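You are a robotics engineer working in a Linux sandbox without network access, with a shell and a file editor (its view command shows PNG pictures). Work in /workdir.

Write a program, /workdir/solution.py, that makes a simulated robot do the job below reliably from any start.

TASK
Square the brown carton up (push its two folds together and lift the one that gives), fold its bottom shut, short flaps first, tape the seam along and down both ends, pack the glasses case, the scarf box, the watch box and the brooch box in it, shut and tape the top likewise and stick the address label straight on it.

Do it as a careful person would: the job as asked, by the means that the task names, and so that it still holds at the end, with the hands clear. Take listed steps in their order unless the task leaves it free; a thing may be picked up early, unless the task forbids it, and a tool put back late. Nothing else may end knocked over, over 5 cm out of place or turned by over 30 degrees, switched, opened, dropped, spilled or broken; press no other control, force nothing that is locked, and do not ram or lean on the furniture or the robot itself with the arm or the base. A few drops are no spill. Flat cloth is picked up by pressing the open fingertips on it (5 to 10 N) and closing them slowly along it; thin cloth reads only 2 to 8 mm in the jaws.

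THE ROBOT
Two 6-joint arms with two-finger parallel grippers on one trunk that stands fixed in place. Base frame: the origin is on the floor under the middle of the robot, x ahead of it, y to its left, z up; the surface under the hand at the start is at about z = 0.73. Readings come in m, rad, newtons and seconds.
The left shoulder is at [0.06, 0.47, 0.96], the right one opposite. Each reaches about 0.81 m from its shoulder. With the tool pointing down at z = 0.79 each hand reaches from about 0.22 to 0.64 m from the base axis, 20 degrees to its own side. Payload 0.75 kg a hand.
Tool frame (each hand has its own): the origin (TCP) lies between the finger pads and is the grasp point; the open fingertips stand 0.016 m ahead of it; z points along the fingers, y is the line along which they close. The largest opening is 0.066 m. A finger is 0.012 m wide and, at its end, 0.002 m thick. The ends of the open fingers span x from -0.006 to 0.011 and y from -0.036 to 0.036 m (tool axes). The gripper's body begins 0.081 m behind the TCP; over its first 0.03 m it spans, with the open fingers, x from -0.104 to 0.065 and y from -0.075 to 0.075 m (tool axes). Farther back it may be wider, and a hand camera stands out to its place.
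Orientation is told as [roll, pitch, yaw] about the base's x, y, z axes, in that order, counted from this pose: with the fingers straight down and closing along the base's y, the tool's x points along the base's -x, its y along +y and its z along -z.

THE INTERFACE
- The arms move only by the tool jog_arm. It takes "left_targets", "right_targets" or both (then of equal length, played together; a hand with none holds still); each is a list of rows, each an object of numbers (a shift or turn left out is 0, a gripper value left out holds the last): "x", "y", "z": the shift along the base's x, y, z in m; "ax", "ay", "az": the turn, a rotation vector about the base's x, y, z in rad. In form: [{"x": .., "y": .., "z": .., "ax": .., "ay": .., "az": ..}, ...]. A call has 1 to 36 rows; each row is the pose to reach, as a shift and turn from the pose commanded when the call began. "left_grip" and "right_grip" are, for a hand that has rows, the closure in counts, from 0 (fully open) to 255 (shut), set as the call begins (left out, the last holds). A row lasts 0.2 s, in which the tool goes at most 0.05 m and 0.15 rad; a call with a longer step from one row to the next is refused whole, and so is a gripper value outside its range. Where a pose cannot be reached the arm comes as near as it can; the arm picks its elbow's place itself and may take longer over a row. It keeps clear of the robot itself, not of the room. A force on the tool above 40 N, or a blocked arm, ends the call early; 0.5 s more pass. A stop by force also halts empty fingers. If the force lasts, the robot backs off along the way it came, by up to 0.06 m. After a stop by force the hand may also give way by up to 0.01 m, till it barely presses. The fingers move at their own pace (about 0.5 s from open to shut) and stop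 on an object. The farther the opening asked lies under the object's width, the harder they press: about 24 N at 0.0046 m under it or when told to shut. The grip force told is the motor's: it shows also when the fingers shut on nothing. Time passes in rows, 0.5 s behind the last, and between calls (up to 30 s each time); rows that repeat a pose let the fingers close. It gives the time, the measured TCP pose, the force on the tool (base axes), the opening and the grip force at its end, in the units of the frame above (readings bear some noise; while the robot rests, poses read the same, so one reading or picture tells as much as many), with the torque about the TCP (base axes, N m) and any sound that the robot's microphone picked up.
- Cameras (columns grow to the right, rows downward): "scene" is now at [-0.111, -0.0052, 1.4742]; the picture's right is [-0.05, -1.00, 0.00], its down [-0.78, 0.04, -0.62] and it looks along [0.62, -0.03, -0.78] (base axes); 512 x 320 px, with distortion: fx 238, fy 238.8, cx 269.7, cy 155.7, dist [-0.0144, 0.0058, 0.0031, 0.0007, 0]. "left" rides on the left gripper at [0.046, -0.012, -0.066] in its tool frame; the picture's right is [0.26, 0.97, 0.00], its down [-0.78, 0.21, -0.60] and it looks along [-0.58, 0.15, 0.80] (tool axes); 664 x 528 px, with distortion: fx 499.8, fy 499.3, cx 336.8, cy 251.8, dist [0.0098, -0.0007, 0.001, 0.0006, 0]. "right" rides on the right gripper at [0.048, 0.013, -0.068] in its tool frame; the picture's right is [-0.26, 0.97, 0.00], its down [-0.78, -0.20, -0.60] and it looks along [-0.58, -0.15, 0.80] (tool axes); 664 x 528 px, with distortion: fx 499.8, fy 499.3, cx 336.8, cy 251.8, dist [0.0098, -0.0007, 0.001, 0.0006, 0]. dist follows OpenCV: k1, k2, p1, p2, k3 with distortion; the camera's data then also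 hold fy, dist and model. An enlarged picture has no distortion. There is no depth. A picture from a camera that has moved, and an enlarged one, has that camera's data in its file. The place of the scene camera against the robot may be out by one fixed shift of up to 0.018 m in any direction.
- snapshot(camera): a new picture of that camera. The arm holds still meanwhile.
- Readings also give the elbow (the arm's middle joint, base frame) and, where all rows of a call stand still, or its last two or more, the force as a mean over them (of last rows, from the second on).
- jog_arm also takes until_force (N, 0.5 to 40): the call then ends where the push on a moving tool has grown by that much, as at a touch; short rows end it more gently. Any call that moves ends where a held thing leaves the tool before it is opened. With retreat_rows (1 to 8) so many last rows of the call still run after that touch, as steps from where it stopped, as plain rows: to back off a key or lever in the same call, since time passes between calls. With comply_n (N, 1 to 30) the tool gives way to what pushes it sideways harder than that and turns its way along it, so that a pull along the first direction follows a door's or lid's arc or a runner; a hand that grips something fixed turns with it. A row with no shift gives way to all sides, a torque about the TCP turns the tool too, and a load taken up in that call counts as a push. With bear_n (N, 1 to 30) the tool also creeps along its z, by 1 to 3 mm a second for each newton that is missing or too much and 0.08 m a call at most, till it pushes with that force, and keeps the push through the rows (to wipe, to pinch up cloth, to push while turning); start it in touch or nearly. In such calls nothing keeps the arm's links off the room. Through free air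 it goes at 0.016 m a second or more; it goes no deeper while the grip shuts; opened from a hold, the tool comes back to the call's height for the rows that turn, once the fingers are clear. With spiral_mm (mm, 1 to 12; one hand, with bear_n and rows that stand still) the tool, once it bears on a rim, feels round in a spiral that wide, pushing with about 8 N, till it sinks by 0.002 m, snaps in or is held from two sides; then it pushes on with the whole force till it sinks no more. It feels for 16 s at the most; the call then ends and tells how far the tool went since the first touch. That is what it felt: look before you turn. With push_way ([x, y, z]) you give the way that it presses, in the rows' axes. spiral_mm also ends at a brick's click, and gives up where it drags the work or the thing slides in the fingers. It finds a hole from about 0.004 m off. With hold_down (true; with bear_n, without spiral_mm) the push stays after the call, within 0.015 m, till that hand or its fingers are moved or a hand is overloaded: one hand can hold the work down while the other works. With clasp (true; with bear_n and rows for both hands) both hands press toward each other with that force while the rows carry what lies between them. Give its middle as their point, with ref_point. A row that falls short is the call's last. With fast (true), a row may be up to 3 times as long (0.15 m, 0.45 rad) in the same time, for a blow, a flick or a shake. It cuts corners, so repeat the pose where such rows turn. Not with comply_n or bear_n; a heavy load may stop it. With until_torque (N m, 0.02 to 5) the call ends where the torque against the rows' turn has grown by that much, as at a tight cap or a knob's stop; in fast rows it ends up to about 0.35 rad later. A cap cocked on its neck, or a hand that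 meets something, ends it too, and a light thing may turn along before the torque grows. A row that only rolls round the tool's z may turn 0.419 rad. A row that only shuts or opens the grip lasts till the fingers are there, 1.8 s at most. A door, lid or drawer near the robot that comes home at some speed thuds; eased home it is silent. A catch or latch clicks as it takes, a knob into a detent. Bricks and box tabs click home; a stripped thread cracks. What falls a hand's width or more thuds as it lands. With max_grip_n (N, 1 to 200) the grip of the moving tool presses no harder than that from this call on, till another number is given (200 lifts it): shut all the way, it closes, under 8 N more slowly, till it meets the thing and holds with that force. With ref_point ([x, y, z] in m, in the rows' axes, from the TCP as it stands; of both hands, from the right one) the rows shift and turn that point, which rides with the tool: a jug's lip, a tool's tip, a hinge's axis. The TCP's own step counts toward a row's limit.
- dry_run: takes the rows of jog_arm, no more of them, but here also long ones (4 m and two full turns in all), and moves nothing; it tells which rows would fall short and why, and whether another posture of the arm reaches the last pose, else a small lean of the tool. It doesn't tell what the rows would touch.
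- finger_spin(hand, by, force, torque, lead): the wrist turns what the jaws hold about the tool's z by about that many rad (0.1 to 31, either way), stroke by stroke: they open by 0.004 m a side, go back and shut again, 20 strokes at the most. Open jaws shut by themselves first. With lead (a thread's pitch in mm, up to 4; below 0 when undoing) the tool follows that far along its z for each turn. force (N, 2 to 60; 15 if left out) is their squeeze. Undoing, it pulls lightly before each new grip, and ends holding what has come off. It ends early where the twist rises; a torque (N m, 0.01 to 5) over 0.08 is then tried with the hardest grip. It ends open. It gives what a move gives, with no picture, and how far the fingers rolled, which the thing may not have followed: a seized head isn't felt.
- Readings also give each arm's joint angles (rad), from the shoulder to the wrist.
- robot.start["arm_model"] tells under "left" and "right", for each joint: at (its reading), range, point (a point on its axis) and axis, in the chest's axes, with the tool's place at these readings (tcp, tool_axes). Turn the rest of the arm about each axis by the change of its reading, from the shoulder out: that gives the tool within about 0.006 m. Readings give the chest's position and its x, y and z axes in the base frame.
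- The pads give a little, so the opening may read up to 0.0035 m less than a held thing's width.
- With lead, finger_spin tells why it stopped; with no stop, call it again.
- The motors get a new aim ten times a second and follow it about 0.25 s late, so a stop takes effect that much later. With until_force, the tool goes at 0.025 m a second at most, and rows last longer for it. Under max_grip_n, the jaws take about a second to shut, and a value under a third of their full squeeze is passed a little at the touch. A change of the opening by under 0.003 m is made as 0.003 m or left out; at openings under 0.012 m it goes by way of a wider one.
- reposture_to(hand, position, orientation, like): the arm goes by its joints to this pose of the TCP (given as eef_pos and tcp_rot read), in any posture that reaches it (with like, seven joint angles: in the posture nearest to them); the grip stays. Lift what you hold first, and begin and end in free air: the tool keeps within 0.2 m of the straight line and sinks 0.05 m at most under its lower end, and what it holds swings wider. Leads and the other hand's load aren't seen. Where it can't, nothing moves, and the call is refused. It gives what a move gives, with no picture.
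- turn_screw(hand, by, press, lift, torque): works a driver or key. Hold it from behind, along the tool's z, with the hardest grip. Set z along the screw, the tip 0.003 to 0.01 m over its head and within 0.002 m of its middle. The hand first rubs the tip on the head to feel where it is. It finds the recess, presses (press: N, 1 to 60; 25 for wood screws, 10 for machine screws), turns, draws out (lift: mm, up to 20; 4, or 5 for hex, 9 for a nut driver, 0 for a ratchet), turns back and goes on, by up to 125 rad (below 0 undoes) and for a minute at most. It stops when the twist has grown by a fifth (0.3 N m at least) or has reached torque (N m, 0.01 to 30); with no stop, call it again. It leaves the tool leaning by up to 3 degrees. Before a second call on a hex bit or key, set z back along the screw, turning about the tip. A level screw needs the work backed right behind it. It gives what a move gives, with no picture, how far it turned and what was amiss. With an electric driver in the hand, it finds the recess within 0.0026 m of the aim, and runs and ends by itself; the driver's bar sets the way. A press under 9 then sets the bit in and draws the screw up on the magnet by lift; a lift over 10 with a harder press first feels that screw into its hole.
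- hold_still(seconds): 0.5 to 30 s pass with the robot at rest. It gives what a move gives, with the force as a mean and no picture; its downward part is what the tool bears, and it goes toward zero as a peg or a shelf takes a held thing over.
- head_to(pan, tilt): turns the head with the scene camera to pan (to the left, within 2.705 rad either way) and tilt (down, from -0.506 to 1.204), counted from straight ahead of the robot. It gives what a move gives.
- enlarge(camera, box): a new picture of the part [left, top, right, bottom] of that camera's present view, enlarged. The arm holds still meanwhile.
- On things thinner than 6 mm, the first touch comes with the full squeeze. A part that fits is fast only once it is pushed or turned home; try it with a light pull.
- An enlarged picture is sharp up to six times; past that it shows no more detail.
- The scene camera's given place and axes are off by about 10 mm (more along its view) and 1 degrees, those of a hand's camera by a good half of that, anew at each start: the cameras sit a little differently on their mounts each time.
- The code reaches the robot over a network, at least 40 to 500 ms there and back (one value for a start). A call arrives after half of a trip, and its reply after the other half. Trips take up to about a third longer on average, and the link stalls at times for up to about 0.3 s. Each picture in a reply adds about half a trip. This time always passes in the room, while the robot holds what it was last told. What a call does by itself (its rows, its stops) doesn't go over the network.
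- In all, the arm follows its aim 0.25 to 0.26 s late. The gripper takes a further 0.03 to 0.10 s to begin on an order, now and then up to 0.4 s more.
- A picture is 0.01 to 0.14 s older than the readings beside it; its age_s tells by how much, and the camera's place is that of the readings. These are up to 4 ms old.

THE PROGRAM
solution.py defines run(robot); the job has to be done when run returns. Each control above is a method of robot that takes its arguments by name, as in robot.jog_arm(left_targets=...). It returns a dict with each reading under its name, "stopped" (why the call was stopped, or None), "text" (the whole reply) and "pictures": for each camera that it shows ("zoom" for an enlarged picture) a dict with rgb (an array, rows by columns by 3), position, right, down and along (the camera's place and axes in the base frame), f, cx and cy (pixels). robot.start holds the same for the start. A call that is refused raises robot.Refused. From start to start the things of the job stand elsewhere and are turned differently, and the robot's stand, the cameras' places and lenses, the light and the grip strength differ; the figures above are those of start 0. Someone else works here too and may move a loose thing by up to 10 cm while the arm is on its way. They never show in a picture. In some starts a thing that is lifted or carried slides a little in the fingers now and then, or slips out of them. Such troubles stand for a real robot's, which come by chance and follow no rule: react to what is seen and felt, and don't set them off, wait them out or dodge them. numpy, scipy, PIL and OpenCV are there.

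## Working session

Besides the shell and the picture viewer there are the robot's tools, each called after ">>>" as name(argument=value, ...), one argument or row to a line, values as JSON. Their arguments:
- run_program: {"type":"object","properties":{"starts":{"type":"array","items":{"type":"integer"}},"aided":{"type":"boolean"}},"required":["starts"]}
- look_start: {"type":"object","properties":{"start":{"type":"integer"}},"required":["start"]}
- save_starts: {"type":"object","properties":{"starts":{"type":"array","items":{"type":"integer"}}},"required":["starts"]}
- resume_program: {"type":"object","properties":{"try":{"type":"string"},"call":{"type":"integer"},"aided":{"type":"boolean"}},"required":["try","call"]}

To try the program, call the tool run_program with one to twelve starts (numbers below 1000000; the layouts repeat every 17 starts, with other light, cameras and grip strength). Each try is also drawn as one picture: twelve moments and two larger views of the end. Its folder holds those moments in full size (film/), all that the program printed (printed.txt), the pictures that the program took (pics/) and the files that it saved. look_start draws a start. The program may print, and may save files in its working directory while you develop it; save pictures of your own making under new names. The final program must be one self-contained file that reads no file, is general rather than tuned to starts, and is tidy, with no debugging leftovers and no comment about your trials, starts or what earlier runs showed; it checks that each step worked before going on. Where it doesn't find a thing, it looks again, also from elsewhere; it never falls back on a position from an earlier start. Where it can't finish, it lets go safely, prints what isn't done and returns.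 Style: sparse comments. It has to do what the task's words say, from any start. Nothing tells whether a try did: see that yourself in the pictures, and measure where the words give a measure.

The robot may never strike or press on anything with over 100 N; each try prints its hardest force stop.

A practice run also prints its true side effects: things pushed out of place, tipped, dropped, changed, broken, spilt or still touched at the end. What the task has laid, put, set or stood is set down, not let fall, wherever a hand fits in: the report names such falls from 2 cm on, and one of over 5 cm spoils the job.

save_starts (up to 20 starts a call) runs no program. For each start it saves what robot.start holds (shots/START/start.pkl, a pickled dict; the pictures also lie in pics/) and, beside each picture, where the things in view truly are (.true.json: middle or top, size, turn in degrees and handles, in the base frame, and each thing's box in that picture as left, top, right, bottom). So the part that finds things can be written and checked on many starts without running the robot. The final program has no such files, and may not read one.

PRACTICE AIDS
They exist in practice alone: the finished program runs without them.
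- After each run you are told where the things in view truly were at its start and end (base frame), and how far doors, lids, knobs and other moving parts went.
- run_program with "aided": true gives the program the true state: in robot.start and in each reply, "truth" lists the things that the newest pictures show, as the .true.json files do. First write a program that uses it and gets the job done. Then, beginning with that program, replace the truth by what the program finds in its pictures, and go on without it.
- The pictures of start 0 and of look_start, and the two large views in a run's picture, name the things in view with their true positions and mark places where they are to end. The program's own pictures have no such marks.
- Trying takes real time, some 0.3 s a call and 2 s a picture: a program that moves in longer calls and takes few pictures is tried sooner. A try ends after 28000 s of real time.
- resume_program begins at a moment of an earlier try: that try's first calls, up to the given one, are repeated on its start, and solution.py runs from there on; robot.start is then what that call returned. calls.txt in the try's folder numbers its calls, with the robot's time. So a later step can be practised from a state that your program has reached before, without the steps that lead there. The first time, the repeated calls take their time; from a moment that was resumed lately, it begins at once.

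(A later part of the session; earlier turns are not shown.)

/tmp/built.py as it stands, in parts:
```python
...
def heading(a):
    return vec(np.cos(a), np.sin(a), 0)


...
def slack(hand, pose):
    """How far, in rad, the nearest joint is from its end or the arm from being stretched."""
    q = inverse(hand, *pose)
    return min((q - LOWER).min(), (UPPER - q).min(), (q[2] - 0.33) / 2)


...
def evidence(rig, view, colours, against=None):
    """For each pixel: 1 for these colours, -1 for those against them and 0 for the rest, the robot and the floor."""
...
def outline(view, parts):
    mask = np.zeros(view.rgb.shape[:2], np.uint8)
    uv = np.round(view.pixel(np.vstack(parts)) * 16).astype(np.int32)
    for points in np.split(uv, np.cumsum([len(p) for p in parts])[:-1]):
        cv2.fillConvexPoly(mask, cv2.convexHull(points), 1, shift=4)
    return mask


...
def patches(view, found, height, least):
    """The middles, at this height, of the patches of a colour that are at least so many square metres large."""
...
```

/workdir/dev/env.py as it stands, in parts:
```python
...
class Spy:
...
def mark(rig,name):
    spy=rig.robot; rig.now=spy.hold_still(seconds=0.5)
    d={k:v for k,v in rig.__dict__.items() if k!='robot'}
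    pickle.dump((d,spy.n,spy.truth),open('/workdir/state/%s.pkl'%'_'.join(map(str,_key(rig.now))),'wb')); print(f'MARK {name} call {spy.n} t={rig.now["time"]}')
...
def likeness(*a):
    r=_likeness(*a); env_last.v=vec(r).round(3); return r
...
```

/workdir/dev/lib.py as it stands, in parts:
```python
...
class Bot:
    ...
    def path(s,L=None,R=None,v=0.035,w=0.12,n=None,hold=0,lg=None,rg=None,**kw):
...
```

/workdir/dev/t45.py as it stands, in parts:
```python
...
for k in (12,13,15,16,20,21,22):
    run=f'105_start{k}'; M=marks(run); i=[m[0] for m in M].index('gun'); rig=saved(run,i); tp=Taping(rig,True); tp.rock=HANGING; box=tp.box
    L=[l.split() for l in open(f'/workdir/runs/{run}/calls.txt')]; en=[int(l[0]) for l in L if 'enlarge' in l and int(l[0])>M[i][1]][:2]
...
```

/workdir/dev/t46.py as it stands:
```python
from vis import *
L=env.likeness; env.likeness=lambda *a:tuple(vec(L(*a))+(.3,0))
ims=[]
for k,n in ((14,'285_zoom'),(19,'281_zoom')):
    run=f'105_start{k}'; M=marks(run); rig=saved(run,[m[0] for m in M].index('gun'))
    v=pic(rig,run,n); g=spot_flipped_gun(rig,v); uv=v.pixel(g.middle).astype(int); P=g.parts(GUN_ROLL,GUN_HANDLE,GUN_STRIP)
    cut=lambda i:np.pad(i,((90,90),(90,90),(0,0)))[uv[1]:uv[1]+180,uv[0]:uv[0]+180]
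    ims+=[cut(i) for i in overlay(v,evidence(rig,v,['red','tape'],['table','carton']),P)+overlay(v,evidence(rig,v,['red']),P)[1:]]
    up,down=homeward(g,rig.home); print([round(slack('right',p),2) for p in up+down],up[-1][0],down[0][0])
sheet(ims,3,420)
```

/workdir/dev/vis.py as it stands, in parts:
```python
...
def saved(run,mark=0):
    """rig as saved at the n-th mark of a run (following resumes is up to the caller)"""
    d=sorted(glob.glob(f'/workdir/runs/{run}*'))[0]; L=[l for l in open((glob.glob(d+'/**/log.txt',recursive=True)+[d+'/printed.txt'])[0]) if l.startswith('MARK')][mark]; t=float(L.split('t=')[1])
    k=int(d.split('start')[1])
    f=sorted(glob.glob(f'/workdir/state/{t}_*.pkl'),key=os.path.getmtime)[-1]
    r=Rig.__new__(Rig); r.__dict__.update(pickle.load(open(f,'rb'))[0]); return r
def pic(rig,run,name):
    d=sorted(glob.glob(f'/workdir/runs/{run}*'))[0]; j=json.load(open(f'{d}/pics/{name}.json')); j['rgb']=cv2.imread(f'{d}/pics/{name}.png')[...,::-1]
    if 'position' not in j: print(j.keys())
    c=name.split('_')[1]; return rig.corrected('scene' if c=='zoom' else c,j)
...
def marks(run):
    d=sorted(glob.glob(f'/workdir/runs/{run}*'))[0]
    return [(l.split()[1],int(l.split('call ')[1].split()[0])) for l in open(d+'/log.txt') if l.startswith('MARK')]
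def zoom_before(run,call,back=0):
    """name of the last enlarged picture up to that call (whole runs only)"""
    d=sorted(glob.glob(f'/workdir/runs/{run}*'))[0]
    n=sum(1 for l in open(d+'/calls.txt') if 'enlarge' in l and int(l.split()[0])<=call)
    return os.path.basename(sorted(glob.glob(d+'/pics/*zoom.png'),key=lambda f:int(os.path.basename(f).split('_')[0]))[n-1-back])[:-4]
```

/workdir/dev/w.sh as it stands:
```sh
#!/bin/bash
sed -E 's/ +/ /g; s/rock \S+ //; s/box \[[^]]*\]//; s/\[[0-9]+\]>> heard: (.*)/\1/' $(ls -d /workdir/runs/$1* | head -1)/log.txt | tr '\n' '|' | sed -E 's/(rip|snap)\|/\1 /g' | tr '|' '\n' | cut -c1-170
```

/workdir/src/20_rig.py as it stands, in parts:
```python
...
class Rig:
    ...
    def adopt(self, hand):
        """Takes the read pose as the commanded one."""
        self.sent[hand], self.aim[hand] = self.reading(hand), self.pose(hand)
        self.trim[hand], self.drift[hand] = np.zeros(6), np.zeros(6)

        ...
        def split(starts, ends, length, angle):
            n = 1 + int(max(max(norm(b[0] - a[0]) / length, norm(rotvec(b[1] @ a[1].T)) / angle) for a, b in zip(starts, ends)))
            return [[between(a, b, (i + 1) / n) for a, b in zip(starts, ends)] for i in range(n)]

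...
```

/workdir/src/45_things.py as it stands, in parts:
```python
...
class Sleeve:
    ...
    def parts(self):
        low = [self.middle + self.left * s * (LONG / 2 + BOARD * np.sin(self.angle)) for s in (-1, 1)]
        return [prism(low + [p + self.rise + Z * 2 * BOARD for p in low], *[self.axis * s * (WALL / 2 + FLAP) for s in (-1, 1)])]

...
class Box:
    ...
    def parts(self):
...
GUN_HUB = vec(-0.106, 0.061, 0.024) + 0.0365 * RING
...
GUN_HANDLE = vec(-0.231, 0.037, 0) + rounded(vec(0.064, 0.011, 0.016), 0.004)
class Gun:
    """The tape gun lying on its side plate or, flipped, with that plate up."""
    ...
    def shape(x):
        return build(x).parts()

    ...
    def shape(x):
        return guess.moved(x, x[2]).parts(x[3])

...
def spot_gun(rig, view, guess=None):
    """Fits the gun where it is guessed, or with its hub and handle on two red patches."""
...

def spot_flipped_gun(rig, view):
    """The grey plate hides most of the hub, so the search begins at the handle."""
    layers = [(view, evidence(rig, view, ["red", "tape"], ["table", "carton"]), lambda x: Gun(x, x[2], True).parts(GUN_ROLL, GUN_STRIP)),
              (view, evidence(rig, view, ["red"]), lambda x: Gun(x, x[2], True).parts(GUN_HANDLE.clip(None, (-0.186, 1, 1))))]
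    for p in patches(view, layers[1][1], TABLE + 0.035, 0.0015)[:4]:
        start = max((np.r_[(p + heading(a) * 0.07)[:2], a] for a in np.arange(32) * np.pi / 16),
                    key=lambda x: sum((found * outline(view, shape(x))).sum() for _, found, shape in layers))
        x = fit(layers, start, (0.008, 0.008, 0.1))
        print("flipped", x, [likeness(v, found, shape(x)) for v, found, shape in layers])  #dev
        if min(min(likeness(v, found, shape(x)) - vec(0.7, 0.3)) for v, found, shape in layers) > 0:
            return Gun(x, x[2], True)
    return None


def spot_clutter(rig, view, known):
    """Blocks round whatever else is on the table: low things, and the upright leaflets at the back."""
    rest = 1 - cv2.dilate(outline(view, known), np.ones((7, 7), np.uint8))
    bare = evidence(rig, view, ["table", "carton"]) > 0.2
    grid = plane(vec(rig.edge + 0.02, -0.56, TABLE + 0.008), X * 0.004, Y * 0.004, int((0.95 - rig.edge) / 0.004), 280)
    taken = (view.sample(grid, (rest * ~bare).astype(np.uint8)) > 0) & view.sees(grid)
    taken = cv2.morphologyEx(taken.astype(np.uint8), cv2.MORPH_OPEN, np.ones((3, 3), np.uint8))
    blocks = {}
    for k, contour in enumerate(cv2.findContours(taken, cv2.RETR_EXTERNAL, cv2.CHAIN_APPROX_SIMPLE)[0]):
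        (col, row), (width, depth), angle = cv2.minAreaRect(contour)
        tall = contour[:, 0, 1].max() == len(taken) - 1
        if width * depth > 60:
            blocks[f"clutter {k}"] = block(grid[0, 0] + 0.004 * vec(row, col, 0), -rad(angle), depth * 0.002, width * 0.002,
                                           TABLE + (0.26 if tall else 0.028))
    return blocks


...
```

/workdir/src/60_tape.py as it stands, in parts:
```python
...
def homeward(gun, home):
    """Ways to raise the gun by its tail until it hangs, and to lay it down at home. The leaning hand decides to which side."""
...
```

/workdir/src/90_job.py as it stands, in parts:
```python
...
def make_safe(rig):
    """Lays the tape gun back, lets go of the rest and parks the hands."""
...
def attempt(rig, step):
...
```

View /workdir/v/a.png

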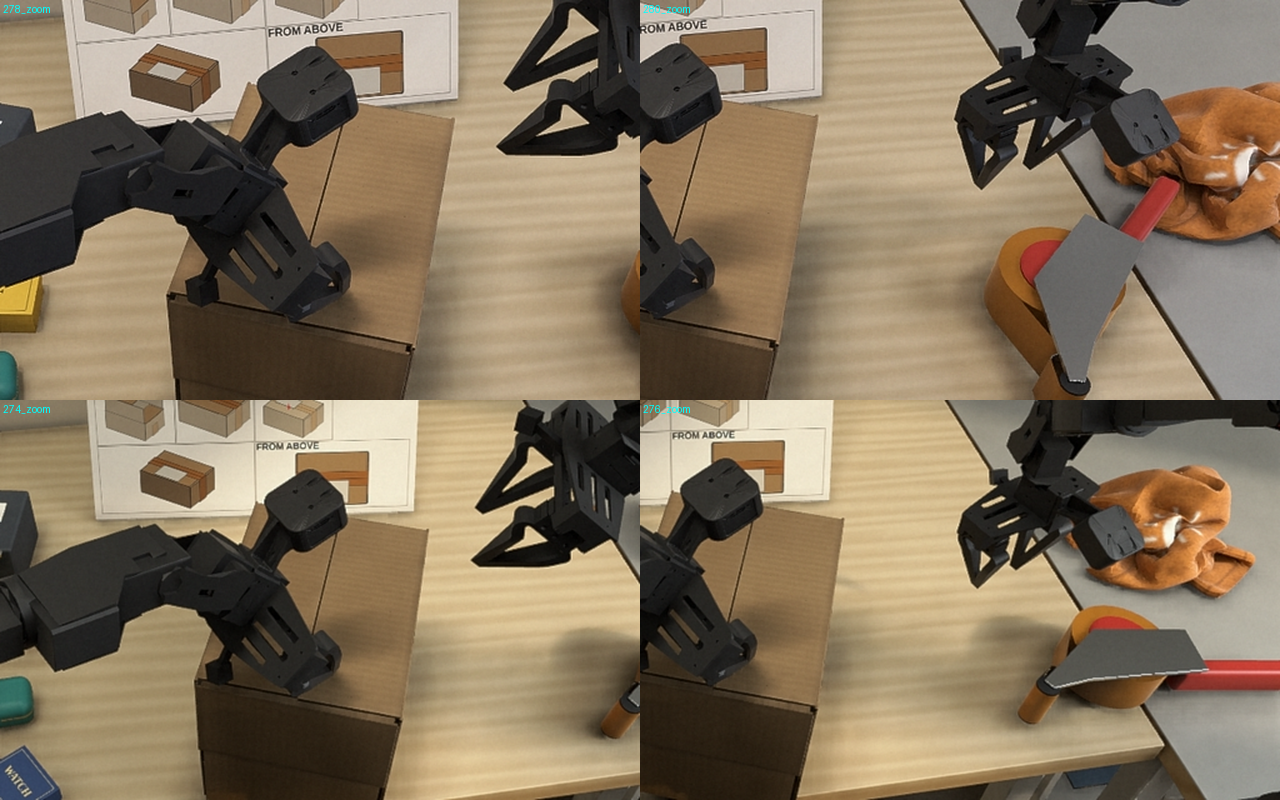

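```bash
cd /workdir/dev; n=$(ls ../runs/105_start19/pics/*zoom.png | tail -3 | head -1 | xargs basename | sed 's/.png//'); sed -i "s/'281_zoom'/'$n'/" t46.py; python t46.py 2>&1 | sed 's/np.float[0-9]*//g' | sed -E 's/([0-9]\.[0-9]{3})[0-9]+/\1/g' | cut -c1-200
```

```text
flipped [ 0.425 -0.585  2.235] [((1.099), (0.449)), ((0.891), (0.931))]
[(0.62), (0.71), (0.74), (0.78), (0.83), (0.88), (0.76), (0.45), (0.5), (0.55), (0.62), (0.68), (0.75), (0.55)] [ 0.334 -0.482  1.025] [ 0.637 -0.468  1.026]
flipped [ 0.349 -0.789  4.53 ] [((0.3), (0.002)), ((1.014), (0.853))]
Traceback (most recent call last):
  File "/workdir/dev/t46.py", line 6, in <module>
    v=pic(rig,run,n); g=spot_flipped_gun(rig,v); uv=v.pixel(g.middle).astype(int); P=g.parts(GUN_ROLL,GUN_HANDLE,GUN_STRIP)
                                                            ^^^^^^^^
AttributeError: 'NoneType' object has no attribute 'middle'
```

```bash
cd /workdir/dev; sed -i "s/g=spot_flipped_gun(rig,v);/g=spot_flipped_gun(rig,v) or Gun((.36,-.67),1.45,True);/" t46.py; python t46.py >/dev/null && echo ok
```

```text
ok
```

View /workdir/v/a.png

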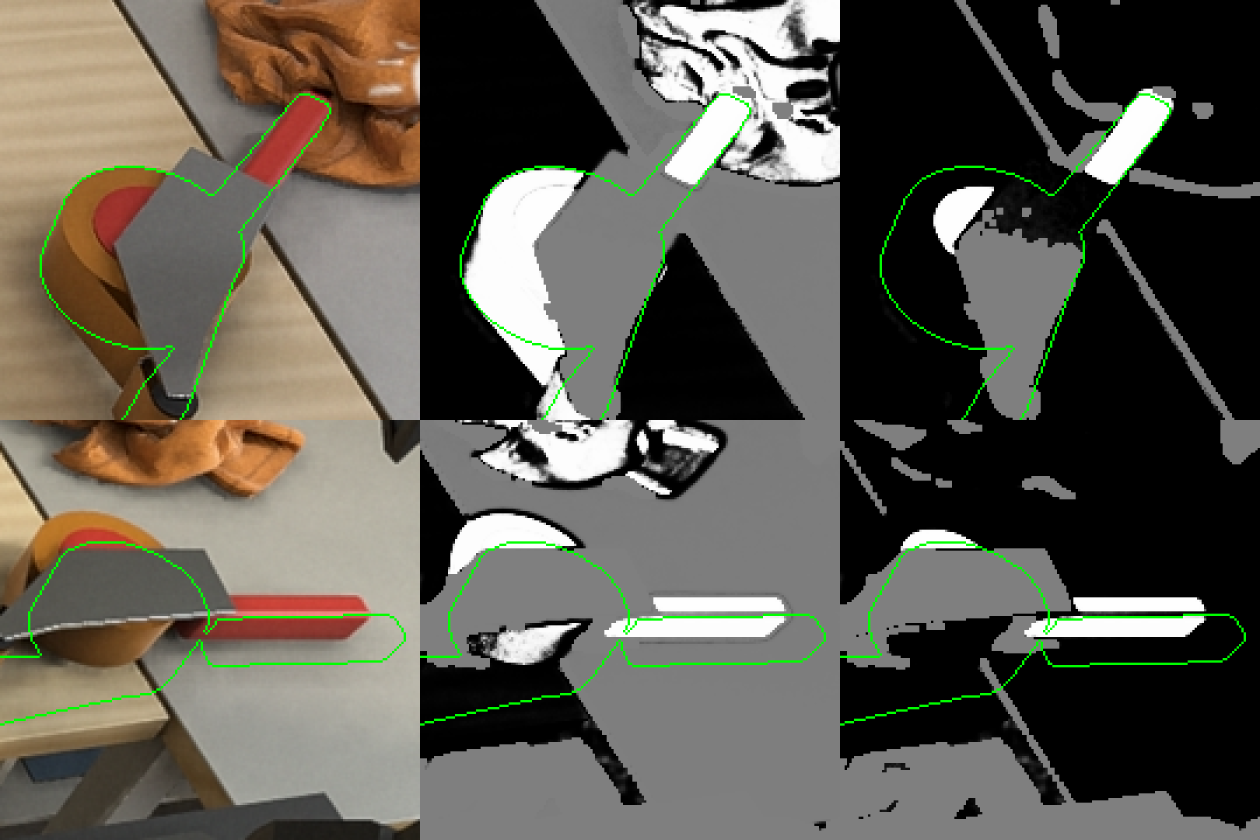

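```bash
cd /workdir && python - <<'E'
s=open('src/45_things.py').read()
a=s.index('def spot_flipped_gun'); b=s.index('def spot_clutter')
s=s[:a]+'''def spot_flipped_gun(rig, view):
    """The grey plate hides most of the hub, so the search begins at the handle."""
    def worth(x):
        return sum((found * outline(view, shape(x))).sum() for _, found, shape in layers)

    red = cv2.morphologyEx(evidence(rig, view, ["red"], ["table", "carton", "tape"]), cv2.MORPH_CLOSE, np.ones((5, 5), np.uint8))
    layers = [(view, evidence(rig, view, ["red", "tape"], ["table"]), lambda x: Gun(x, x[2], True).parts()),
              (view, red, lambda x: Gun(x, x[2], True).parts(GUN_HUB * (1, 1, -1), GUN_HANDLE))]
    starts = [np.r_[(p + heading(a) * 0.07)[:2], a] for p in patches(view, red, TABLE + 0.03, 0.0012)[:4] for a in np.arange(32) * np.pi / 16]
    for start in sorted(starts, key=worth)[:-4:-1]:
        x = fit(layers, start, (0.008, 0.008, 0.1))
        scores = [likeness(view, red, Gun(x, x[2], True).parts(part)) for part in (GUN_HANDLE, GUN_HUB * (1, 1, -1))]
        print("flipped", x, vec(scores).ravel())  #dev
        if (vec(scores) > ((0.7, 0.5), (0.5, 0.08))).all():
            return Gun(x, x[2], True)
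    return None


'''+s[b:]
open('src/45_things.py','w').write(s)
E
cd dev; cat > t46.py <<'E'
from vis import *
for k in (14,19,20):
    run=f'105_start{k}'; M=marks(run); i=[m[0] for m in M].index('gun'); rig=saved(run,i)
    fs=sorted(glob.glob(f'/workdir/runs/{run}/pics/*.png'),key=lambda f:int(os.path.basename(f).split('_')[0]))[-6:]
    fs=[os.path.basename(f)[:-4] for f in fs] if k<20 else [zoom_before(run,M[i][1])]
    for n in fs:
        v=pic(rig,run,n); print(k,n,bool(spot_gun(rig,v))); g=spot_flipped_gun(rig,v)
        if g: last=g; print('   ok')
    up,down=homeward(last,rig.home); print(vec([slack('right',p) for p in up+down]).round(2),up[-1][0],down[0][0])
E
python t46.py
```

```text
14 280_zoom False
flipped [ 0.424 -0.587  2.252] [0.962 0.519 0.954 0.232]
   ok
14 281_zoom False
flipped [ 0.425 -0.587  2.251] [0.957 0.499 0.964 0.219]
flipped [ 0.492 -0.698  5.329] [0.979 0.509 0.    0.861]
flipped [ 0.492 -0.698  5.329] [0.978 0.51  0.    0.861]
14 285_zoom False
flipped [ 0.424 -0.587  2.251] [0.964 0.515 0.959 0.23 ]
   ok
14 286_zoom False
flipped [ 0.425 -0.587  2.249] [0.933 0.502 0.927 0.22 ]
   ok
14 288_right False
flipped [ 0.492 -0.696  5.405] [0.985 0.416 0.    0.   ]
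flipped [ 0.49  -0.698  5.382] [0.986 0.43  0.    0.   ]
flipped [ 0.492 -0.696  5.403] [0.985 0.417 0.    0.   ]
14 290_zoom False
[0.62 0.71 0.74 0.78 0.83 0.88 0.76 0.45 0.5  0.55 0.62 0.68 0.75 0.55] [ 0.333 -0.486  1.025] [ 0.637 -0.468  1.026]
19 276_zoom False
flipped [ 0.387 -0.666  1.392] [0.997 0.356 0.901 0.176]
flipped [ 0.354 -0.783  4.563] [0.999 0.412 0.    0.   ]
flipped [ 0.387 -0.666  1.391] [0.997 0.356 0.896 0.177]
19 277_zoom False
flipped [ 0.387 -0.667  1.418] [0.995 0.608 0.922 0.158]
   ok
19 279_zoom False
flipped [ 0.383 -0.667  1.382] [0.995 0.615 0.911 0.186]
   ok
19 280_zoom False
flipped [ 0.385 -0.669  1.414] [0.994 0.609 0.93  0.162]
   ok
19 283_right False
flipped [ 0.409 -0.686  4.652] [0.621 0.487 0.    0.   ]
flipped [ 0.409 -0.686  4.652] [0.621 0.487 0.    0.   ]
flipped [ 0.409 -0.686  4.652] [0.621 0.487 0.    0.   ]
19 285_zoom False
[0.6  0.75 0.77 0.77 0.76 0.76 0.7  0.42 0.48 0.53 0.6  0.66 0.76 0.57] [ 0.399 -0.533  1.025] [ 0.644 -0.447  1.026]
20 212_zoom True
flipped [ 0.468 -0.568  0.501] [0.68  0.901 0.961 0.988]
flipped [ 0.468 -0.568  0.503] [0.683 0.902 0.959 0.991]
flipped [ 0.468 -0.568  0.503] [0.681 0.902 0.959 0.99 ]
[0.6  0.75 0.77 0.77 0.76 0.76 0.7  0.51 0.56 0.61 0.67 0.72 0.72 0.52] [ 0.399 -0.533  1.025] [ 0.6   -0.561  1.026]
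```

```bash
cd /workdir && sed -i 's/if (vec(scores) > ((0.7, 0.5), (0.5, 0.08))).all():/if (vec(scores) > ((0.85, 0.4), (0.6, 0.08))).all():/' src/45_things.py && cat >> dev/env.py <<'E'
def revive(robot,run,name,k=0):
    """rig from a named mark of a run, for a resume at a later call"""
    import vis
    rig=vis.saved(run,[i for i,m in enumerate(vis.marks(run)) if m[0].startswith(name)][k]); rig.robot=Spy(robot); rig.now=robot.start; rig.verbose=0; rig.showfit=0
    for h in HANDS: rig.adopt(h); rig.unsure.add(h)
    return rig
E
cat > dev/step.py <<'E'
from env import *
import env
def run(robot):
    rig=revive(robot,'105_start14','gun'); rig.load['right']=()
    make_safe(rig)
    print(attempt(rig,STEPS[5][1]))
    mark(rig,'5:')
E
```

```text
(no output)
```

>>> resume_program(
  try="105_start14",
  call=166,
  aided=true,
)

```text
start 14: the program ran to its end; ended at 548 s after 168 calls; force stops 0; side effects: none; picture: runs/109_start14/film.png
truly, at the start (base frame, m): brown carton middle [0.446, -0.089, 0.732], turned -91.0 degrees; glasses case middle [0.403, 0.155, 0.748], turned -89.0 degrees; brown carton inside top [0.402, -0.088, 0.818], turned -91.0 degrees; scarf box middle [0.5, 0.124, 0.745], turned -100.0 degrees; watch box middle [0.316, 0.108, 0.75], turned 19.0 degrees; brooch box middle [0.373, 0.298, 0.744], turned 133.0 degrees; address label middle [0.637, 0.143, 0.805], turned -112.0 degrees; brown carton front bottom flap middle [0.352, -0.087, 0.732], turned to 0.0 degrees (shut 90.0, open 0.0); brown carton left bottom flap middle [0.357, -0.052, 0.739], turned to 0.0 degrees (shut 90.0, open 0.0); brown carton back bottom flap middle [0.349, -0.257, 0.742], turned to 0.0 degrees (shut 90.0, open 0.0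); brown carton left wall middle [0.447, -0.054, 0.739], turned to 2.0 degrees (shut 90.0, open 0.0); brown carton back wall middle [0.443, -0.259, 0.742], turned to 178.0 degrees (shut 90.0, open 0.0); brown carton left top flap middle [0.537, -0.055, 0.739], turned to 0.0 degrees (shut 90.0, open 0.0); brown carton front top flap middle [0.54, -0.091, 0.732], turned to 0.0 degrees (shut 90.0, open 0.0); brown carton back top flap middle [0.537, -0.26, 0.742], turned to 0.0 degrees (shut 90.0, open 0.0); phone bridge middle [0.517, 0.345, 0.747], turned -90.0 degrees
truly, at the end (base frame, m): brown carton middle [0.379, -0.253, 0.866], turned -22.0 degrees; glasses case middle [0.403, 0.155, 0.748], turned -89.0 degrees; brown carton inside top [0.412, -0.173, 0.911], turned -22.0 degrees; scarf box middle [0.5, 0.124, 0.745], turned -100.0 degrees; watch box middle [0.316, 0.108, 0.75], turned 19.0 degrees; brooch box middle [0.373, 0.298, 0.744], turned 133.0 degrees; address label middle [0.637, 0.143, 0.805], turned -112.0 degrees; battery pack middle [0.342, 0.54, 0.753], turned -86.0 degrees; side rail middle [0.517, 0.512, 0.747], turned -90.0 degrees; light bar middle [0.517, 0.461, 0.752], turned 0.0 degrees; side rail middle [0.517, 0.562, 0.747], turned -90.0 degrees; purple turntable middle [0.332, 0.705, 0.739], turned -90.0 degrees; light bar middle [0.517, 0.409, 0.752], turned 0.0 degrees; bar rest middle [0.517, 0.45, 0.736], turned -90.0 degrees; orange t-shirt middle [0.54, -0.759, 0.76], its own corners (two of the hem, then the upper outer ends) [[0.553, -0.793, 0.737], [0.557, -0.766, 0.731], [0.625, -0.701, 0.731], [0.438, -0.787, 0.731]], the middle of its top edge [0.521, -0.715, 0.732], 21% lying open; phone bridge middle [0.517, 0.345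, 0.747], turned -90.0 degrees
truly, parts that move: brown carton front bottom flap turns from 90 (shut) to 0 (open) degrees: 0 at the start, -1.5 to 90.3 on the way, 90.1 at the end; brown carton left bottom flap turns from 90 (shut) to 0 (open) degrees: 0 at the start, 0 to 147.7 on the way, 90.3 at the end; brown carton back bottom flap turns from 90 (shut) to 0 (open) degrees: 0 at the start, -2 to 90.3 on the way, 90.3 at the end; brown carton left wall turns from 90 (shut) to 0 (open) degrees: 2 at the start, 2 to 135 on the way, 88.9 at the end; brown carton back wall turns from 90 (shut) to 0 (open) degrees: 178 at the start, 45 to 178 on the way, 91.1 at the end; brown carton left top flap turns from 90 (shut) to 0 (open) degrees: 0 at the start, -0.1 to 0 on the way, -0.1 at the end; brown carton front top flap turns from 90 (shut) to 0 (open) degrees: 0 at the start, -0.2 to 3.3 on the way, 1.8 at the end; brown carton back top flap turns from 90 (shut) to 0 (open) degrees: 0 at the start, -1.8 to 1.2 on the way, -0.1 at the end
MARK 5: call 168 t=548.3
```

```bash
cd /workdir && dev/w.sh 109
```

```text
 cells [-1. -1. -1. 0. 0. 0. -1. -1. -1. -1.]
 crease 0 1.5 crease 15 1.5 crease 30 1.5 crease 44 1.5 crease 44 1.5folded: c=[ 0.416 -0.175 0.866] long=[-0.92 0.39 -0. ] up=[ 0. 0. -1.] wall 89 B 90 90 90 90 T ? 0 3 
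 tips [[ 50. 7.]
 [-33. 2.]]
held: c=[ 0.415 -0.175 0.866] long=[-0.92 0.39 0. ] up=[-0. -0. -1.] wall 89 B 90 90 90 90 T -0 ? 2 -1
 gap 0.99
flipped [ 0.424 -0.587 2.25 ] [0.962 0.516 0.954 0.232]
flipped [ 0.424 -0.586 2.245] [0.952 0.511 0.915 0.243]
hanging: c=[ 0.415 -0.174 0.866] long=[-0.92 0.39 0. ] up=[-0. 0. -1.] wall 89 B 90 90 90 90 T -0 ? ? -0
hanging: c=[ 0.416 -0.174 0.866] long=[-0.92 0.39 0. ] up=[-0. 0. -1.] wall 89 B 90 90 90 90 T -0 ? ? -0
MARK gun call 63 t=401.6
 hold -1.1 0.4 match 0.84 0.55 arrived w19.5 n [118 1 91] TRUE [138 5 98] err [-2 1 5] axis [2 0] 
 before w19.5 n [149 1 -57] TRUE [171 6 -55] err [-2 1 5] axis [ 2 -0] 
 give -5.0 give -1.9 hold 0.9 0.0 match 0.82 0.68 w20.0 n [136 7 -60] TRUE [141 0 -57] err [-15 -0 2] axis [16 -0] 
 give -4.3 give -1.7 righted w20.8 n [136 3 -59] TRUE [141 -5 -58] err [-15 -1 3] axis [16 2] 
 rip  give 0.0 rip  up w20.8 n [136 3 -7] TRUE [141 -3 -6] err [-14 -1 3] axis [15 3] 
 rip  give -1.3 hold -2.7 -0.1 match 0.83 0.49 w19.2 n [106 -10 17] TRUE [103 -9 16] err [-9 1 1] axis [9 4] 
 rip  give 1.2 righted w19.2 n [104 -1 16] TRUE [92 3 15] err [-8 2 -1] axis [10 0] 
 rip  give 1.3 hold 1.7 -0.2 match 0.83 0.52 w19.2 n [81 1 16] TRUE [69 -2 15] err [-7 0 -1] axis [8 1] 
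 rip  give -0.7 hold 0.3 -0.1 match 0.85 0.30 w19.0 n [33 -4 16] TRUE [22 -7 16] err [-6 0 -1] axis [7 2] 
 rip, rip  give 0.1 hold -0.7 -0.2 match 0.87 0.30 w19.0 n [-15 -9 16] TRUE [-24 -11 16] err [-7 1 -1] axis [8 3] 
 give 0.8 righted w19.0 n [-19 -0 16] TRUE [-31 -2 16] err [-7 1 -1] axis [8 1] 
 rip, rip  give -0.3 hold -0.5 -0.2 match 0.73 0.25 w19.0 n [-71 -4 16] TRUE [-81 -6 16] err [-8 1 -1] axis [8 2] 
 give -0.2 righted w19.0 n [-75 -1 16] TRUE [-85 -0 15] err [-6 1 -1] axis [7 0] 
 rip  hold -0.1 -0.0 match 0.50 0.23 hold 0.5 -0.8 match 0.53 0.24 w19.0 n [-150 -1 15] TRUE [-161 -4 13] err [-9 1 -1] axis [9 1] 
MARK off call 141 t=496.0
 give -5.0 give -1.7 wall w19.2 n [-136 -0 -4] TRUE [-137 -1 -10] err [1 0 1] axis [-0 5] 
 rip  give 0.2 wall w19.2 n [-136 2 -29] TRUE [-136 0 -33] err [ 2 -0 1] axis [-1 4] 
 rip  give -0.3 wall w19.2 n [-136 -0 -55] TRUE [-136 -1 -61] err [2 0 1] axis [-1 4] 
 snap  cells [0.47 0.43 0.42]
 cells [1. 1. 1. 1. 1. 1. 1. 1. 1. 1.]
 cells [0.88 0.86 0.84]
taped: c=[0. 0. 0.] long=[1. 0. 0.] up=[0. 0. 1.] wall ? B ? ? ? ? T ? ? ? ?
True
MARK 5: call 168 t=548.3
```

```bash
cd /workdir && ls && wc -l src/*.py && cat dev/step.py && cat dev/job.py && cat solution.py
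```

```text
build.py
data
dev
pics
runs
shots
solution.py
src
src_091
start0
state
v
   215 src/10_geometry.py
   323 src/20_rig.py
   133 src/30_calibration.py
   125 src/40_seeing.py
   344 src/45_things.py
   458 src/50_carton.py
   339 src/60_tape.py
   256 src/70_pack.py
    78 src/80_label.py
    87 src/90_job.py
  2358 total
from env import *
import env
def run(robot):
    rig=revive(robot,'105_start14','gun'); rig.load['right']=()
    make_safe(rig)
    print(attempt(rig,STEPS[5][1]))
    mark(rig,'5:')
from env import *
import env,traceback
VERBOSE=0
def run(robot,upto=99,stage=None):
    rig=begin(robot); rig.verbose=VERBOSE; rig.showfit=0; rig.blocks.update(ROOM)
    if stage is not None: rig.stage=stage
    for i,(name,step) in enumerate(env.STEPS[:upto]):
        if i<getattr(rig,'stage',0): continue
        t=time.process_time()
        if not attempt(rig,step): print('FAILED',name); return
        rig.stage=i+1; mark(rig,f'{i}:{name.replace(" ","_")} cpu {time.process_time()-t:.0f}')
import sys,contextlib,traceback
sys.path.insert(0,'/workdir/dev')
def run(robot):
    with open('log.txt','w',buffering=1) as f, contextlib.redirect_stdout(f):
        try:
            import step
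            step.run(robot)
        except Exception: print('CRASH',traceback.format_exc()[-900:])
    L=open('log.txt').read().splitlines()
    print(*[l[:250] for l in ([l for l in L if l.startswith('MARK')][-1:]+[l for l in L if l.startswith(('FAILED','CRASH','label '))])],sep='\n')
```

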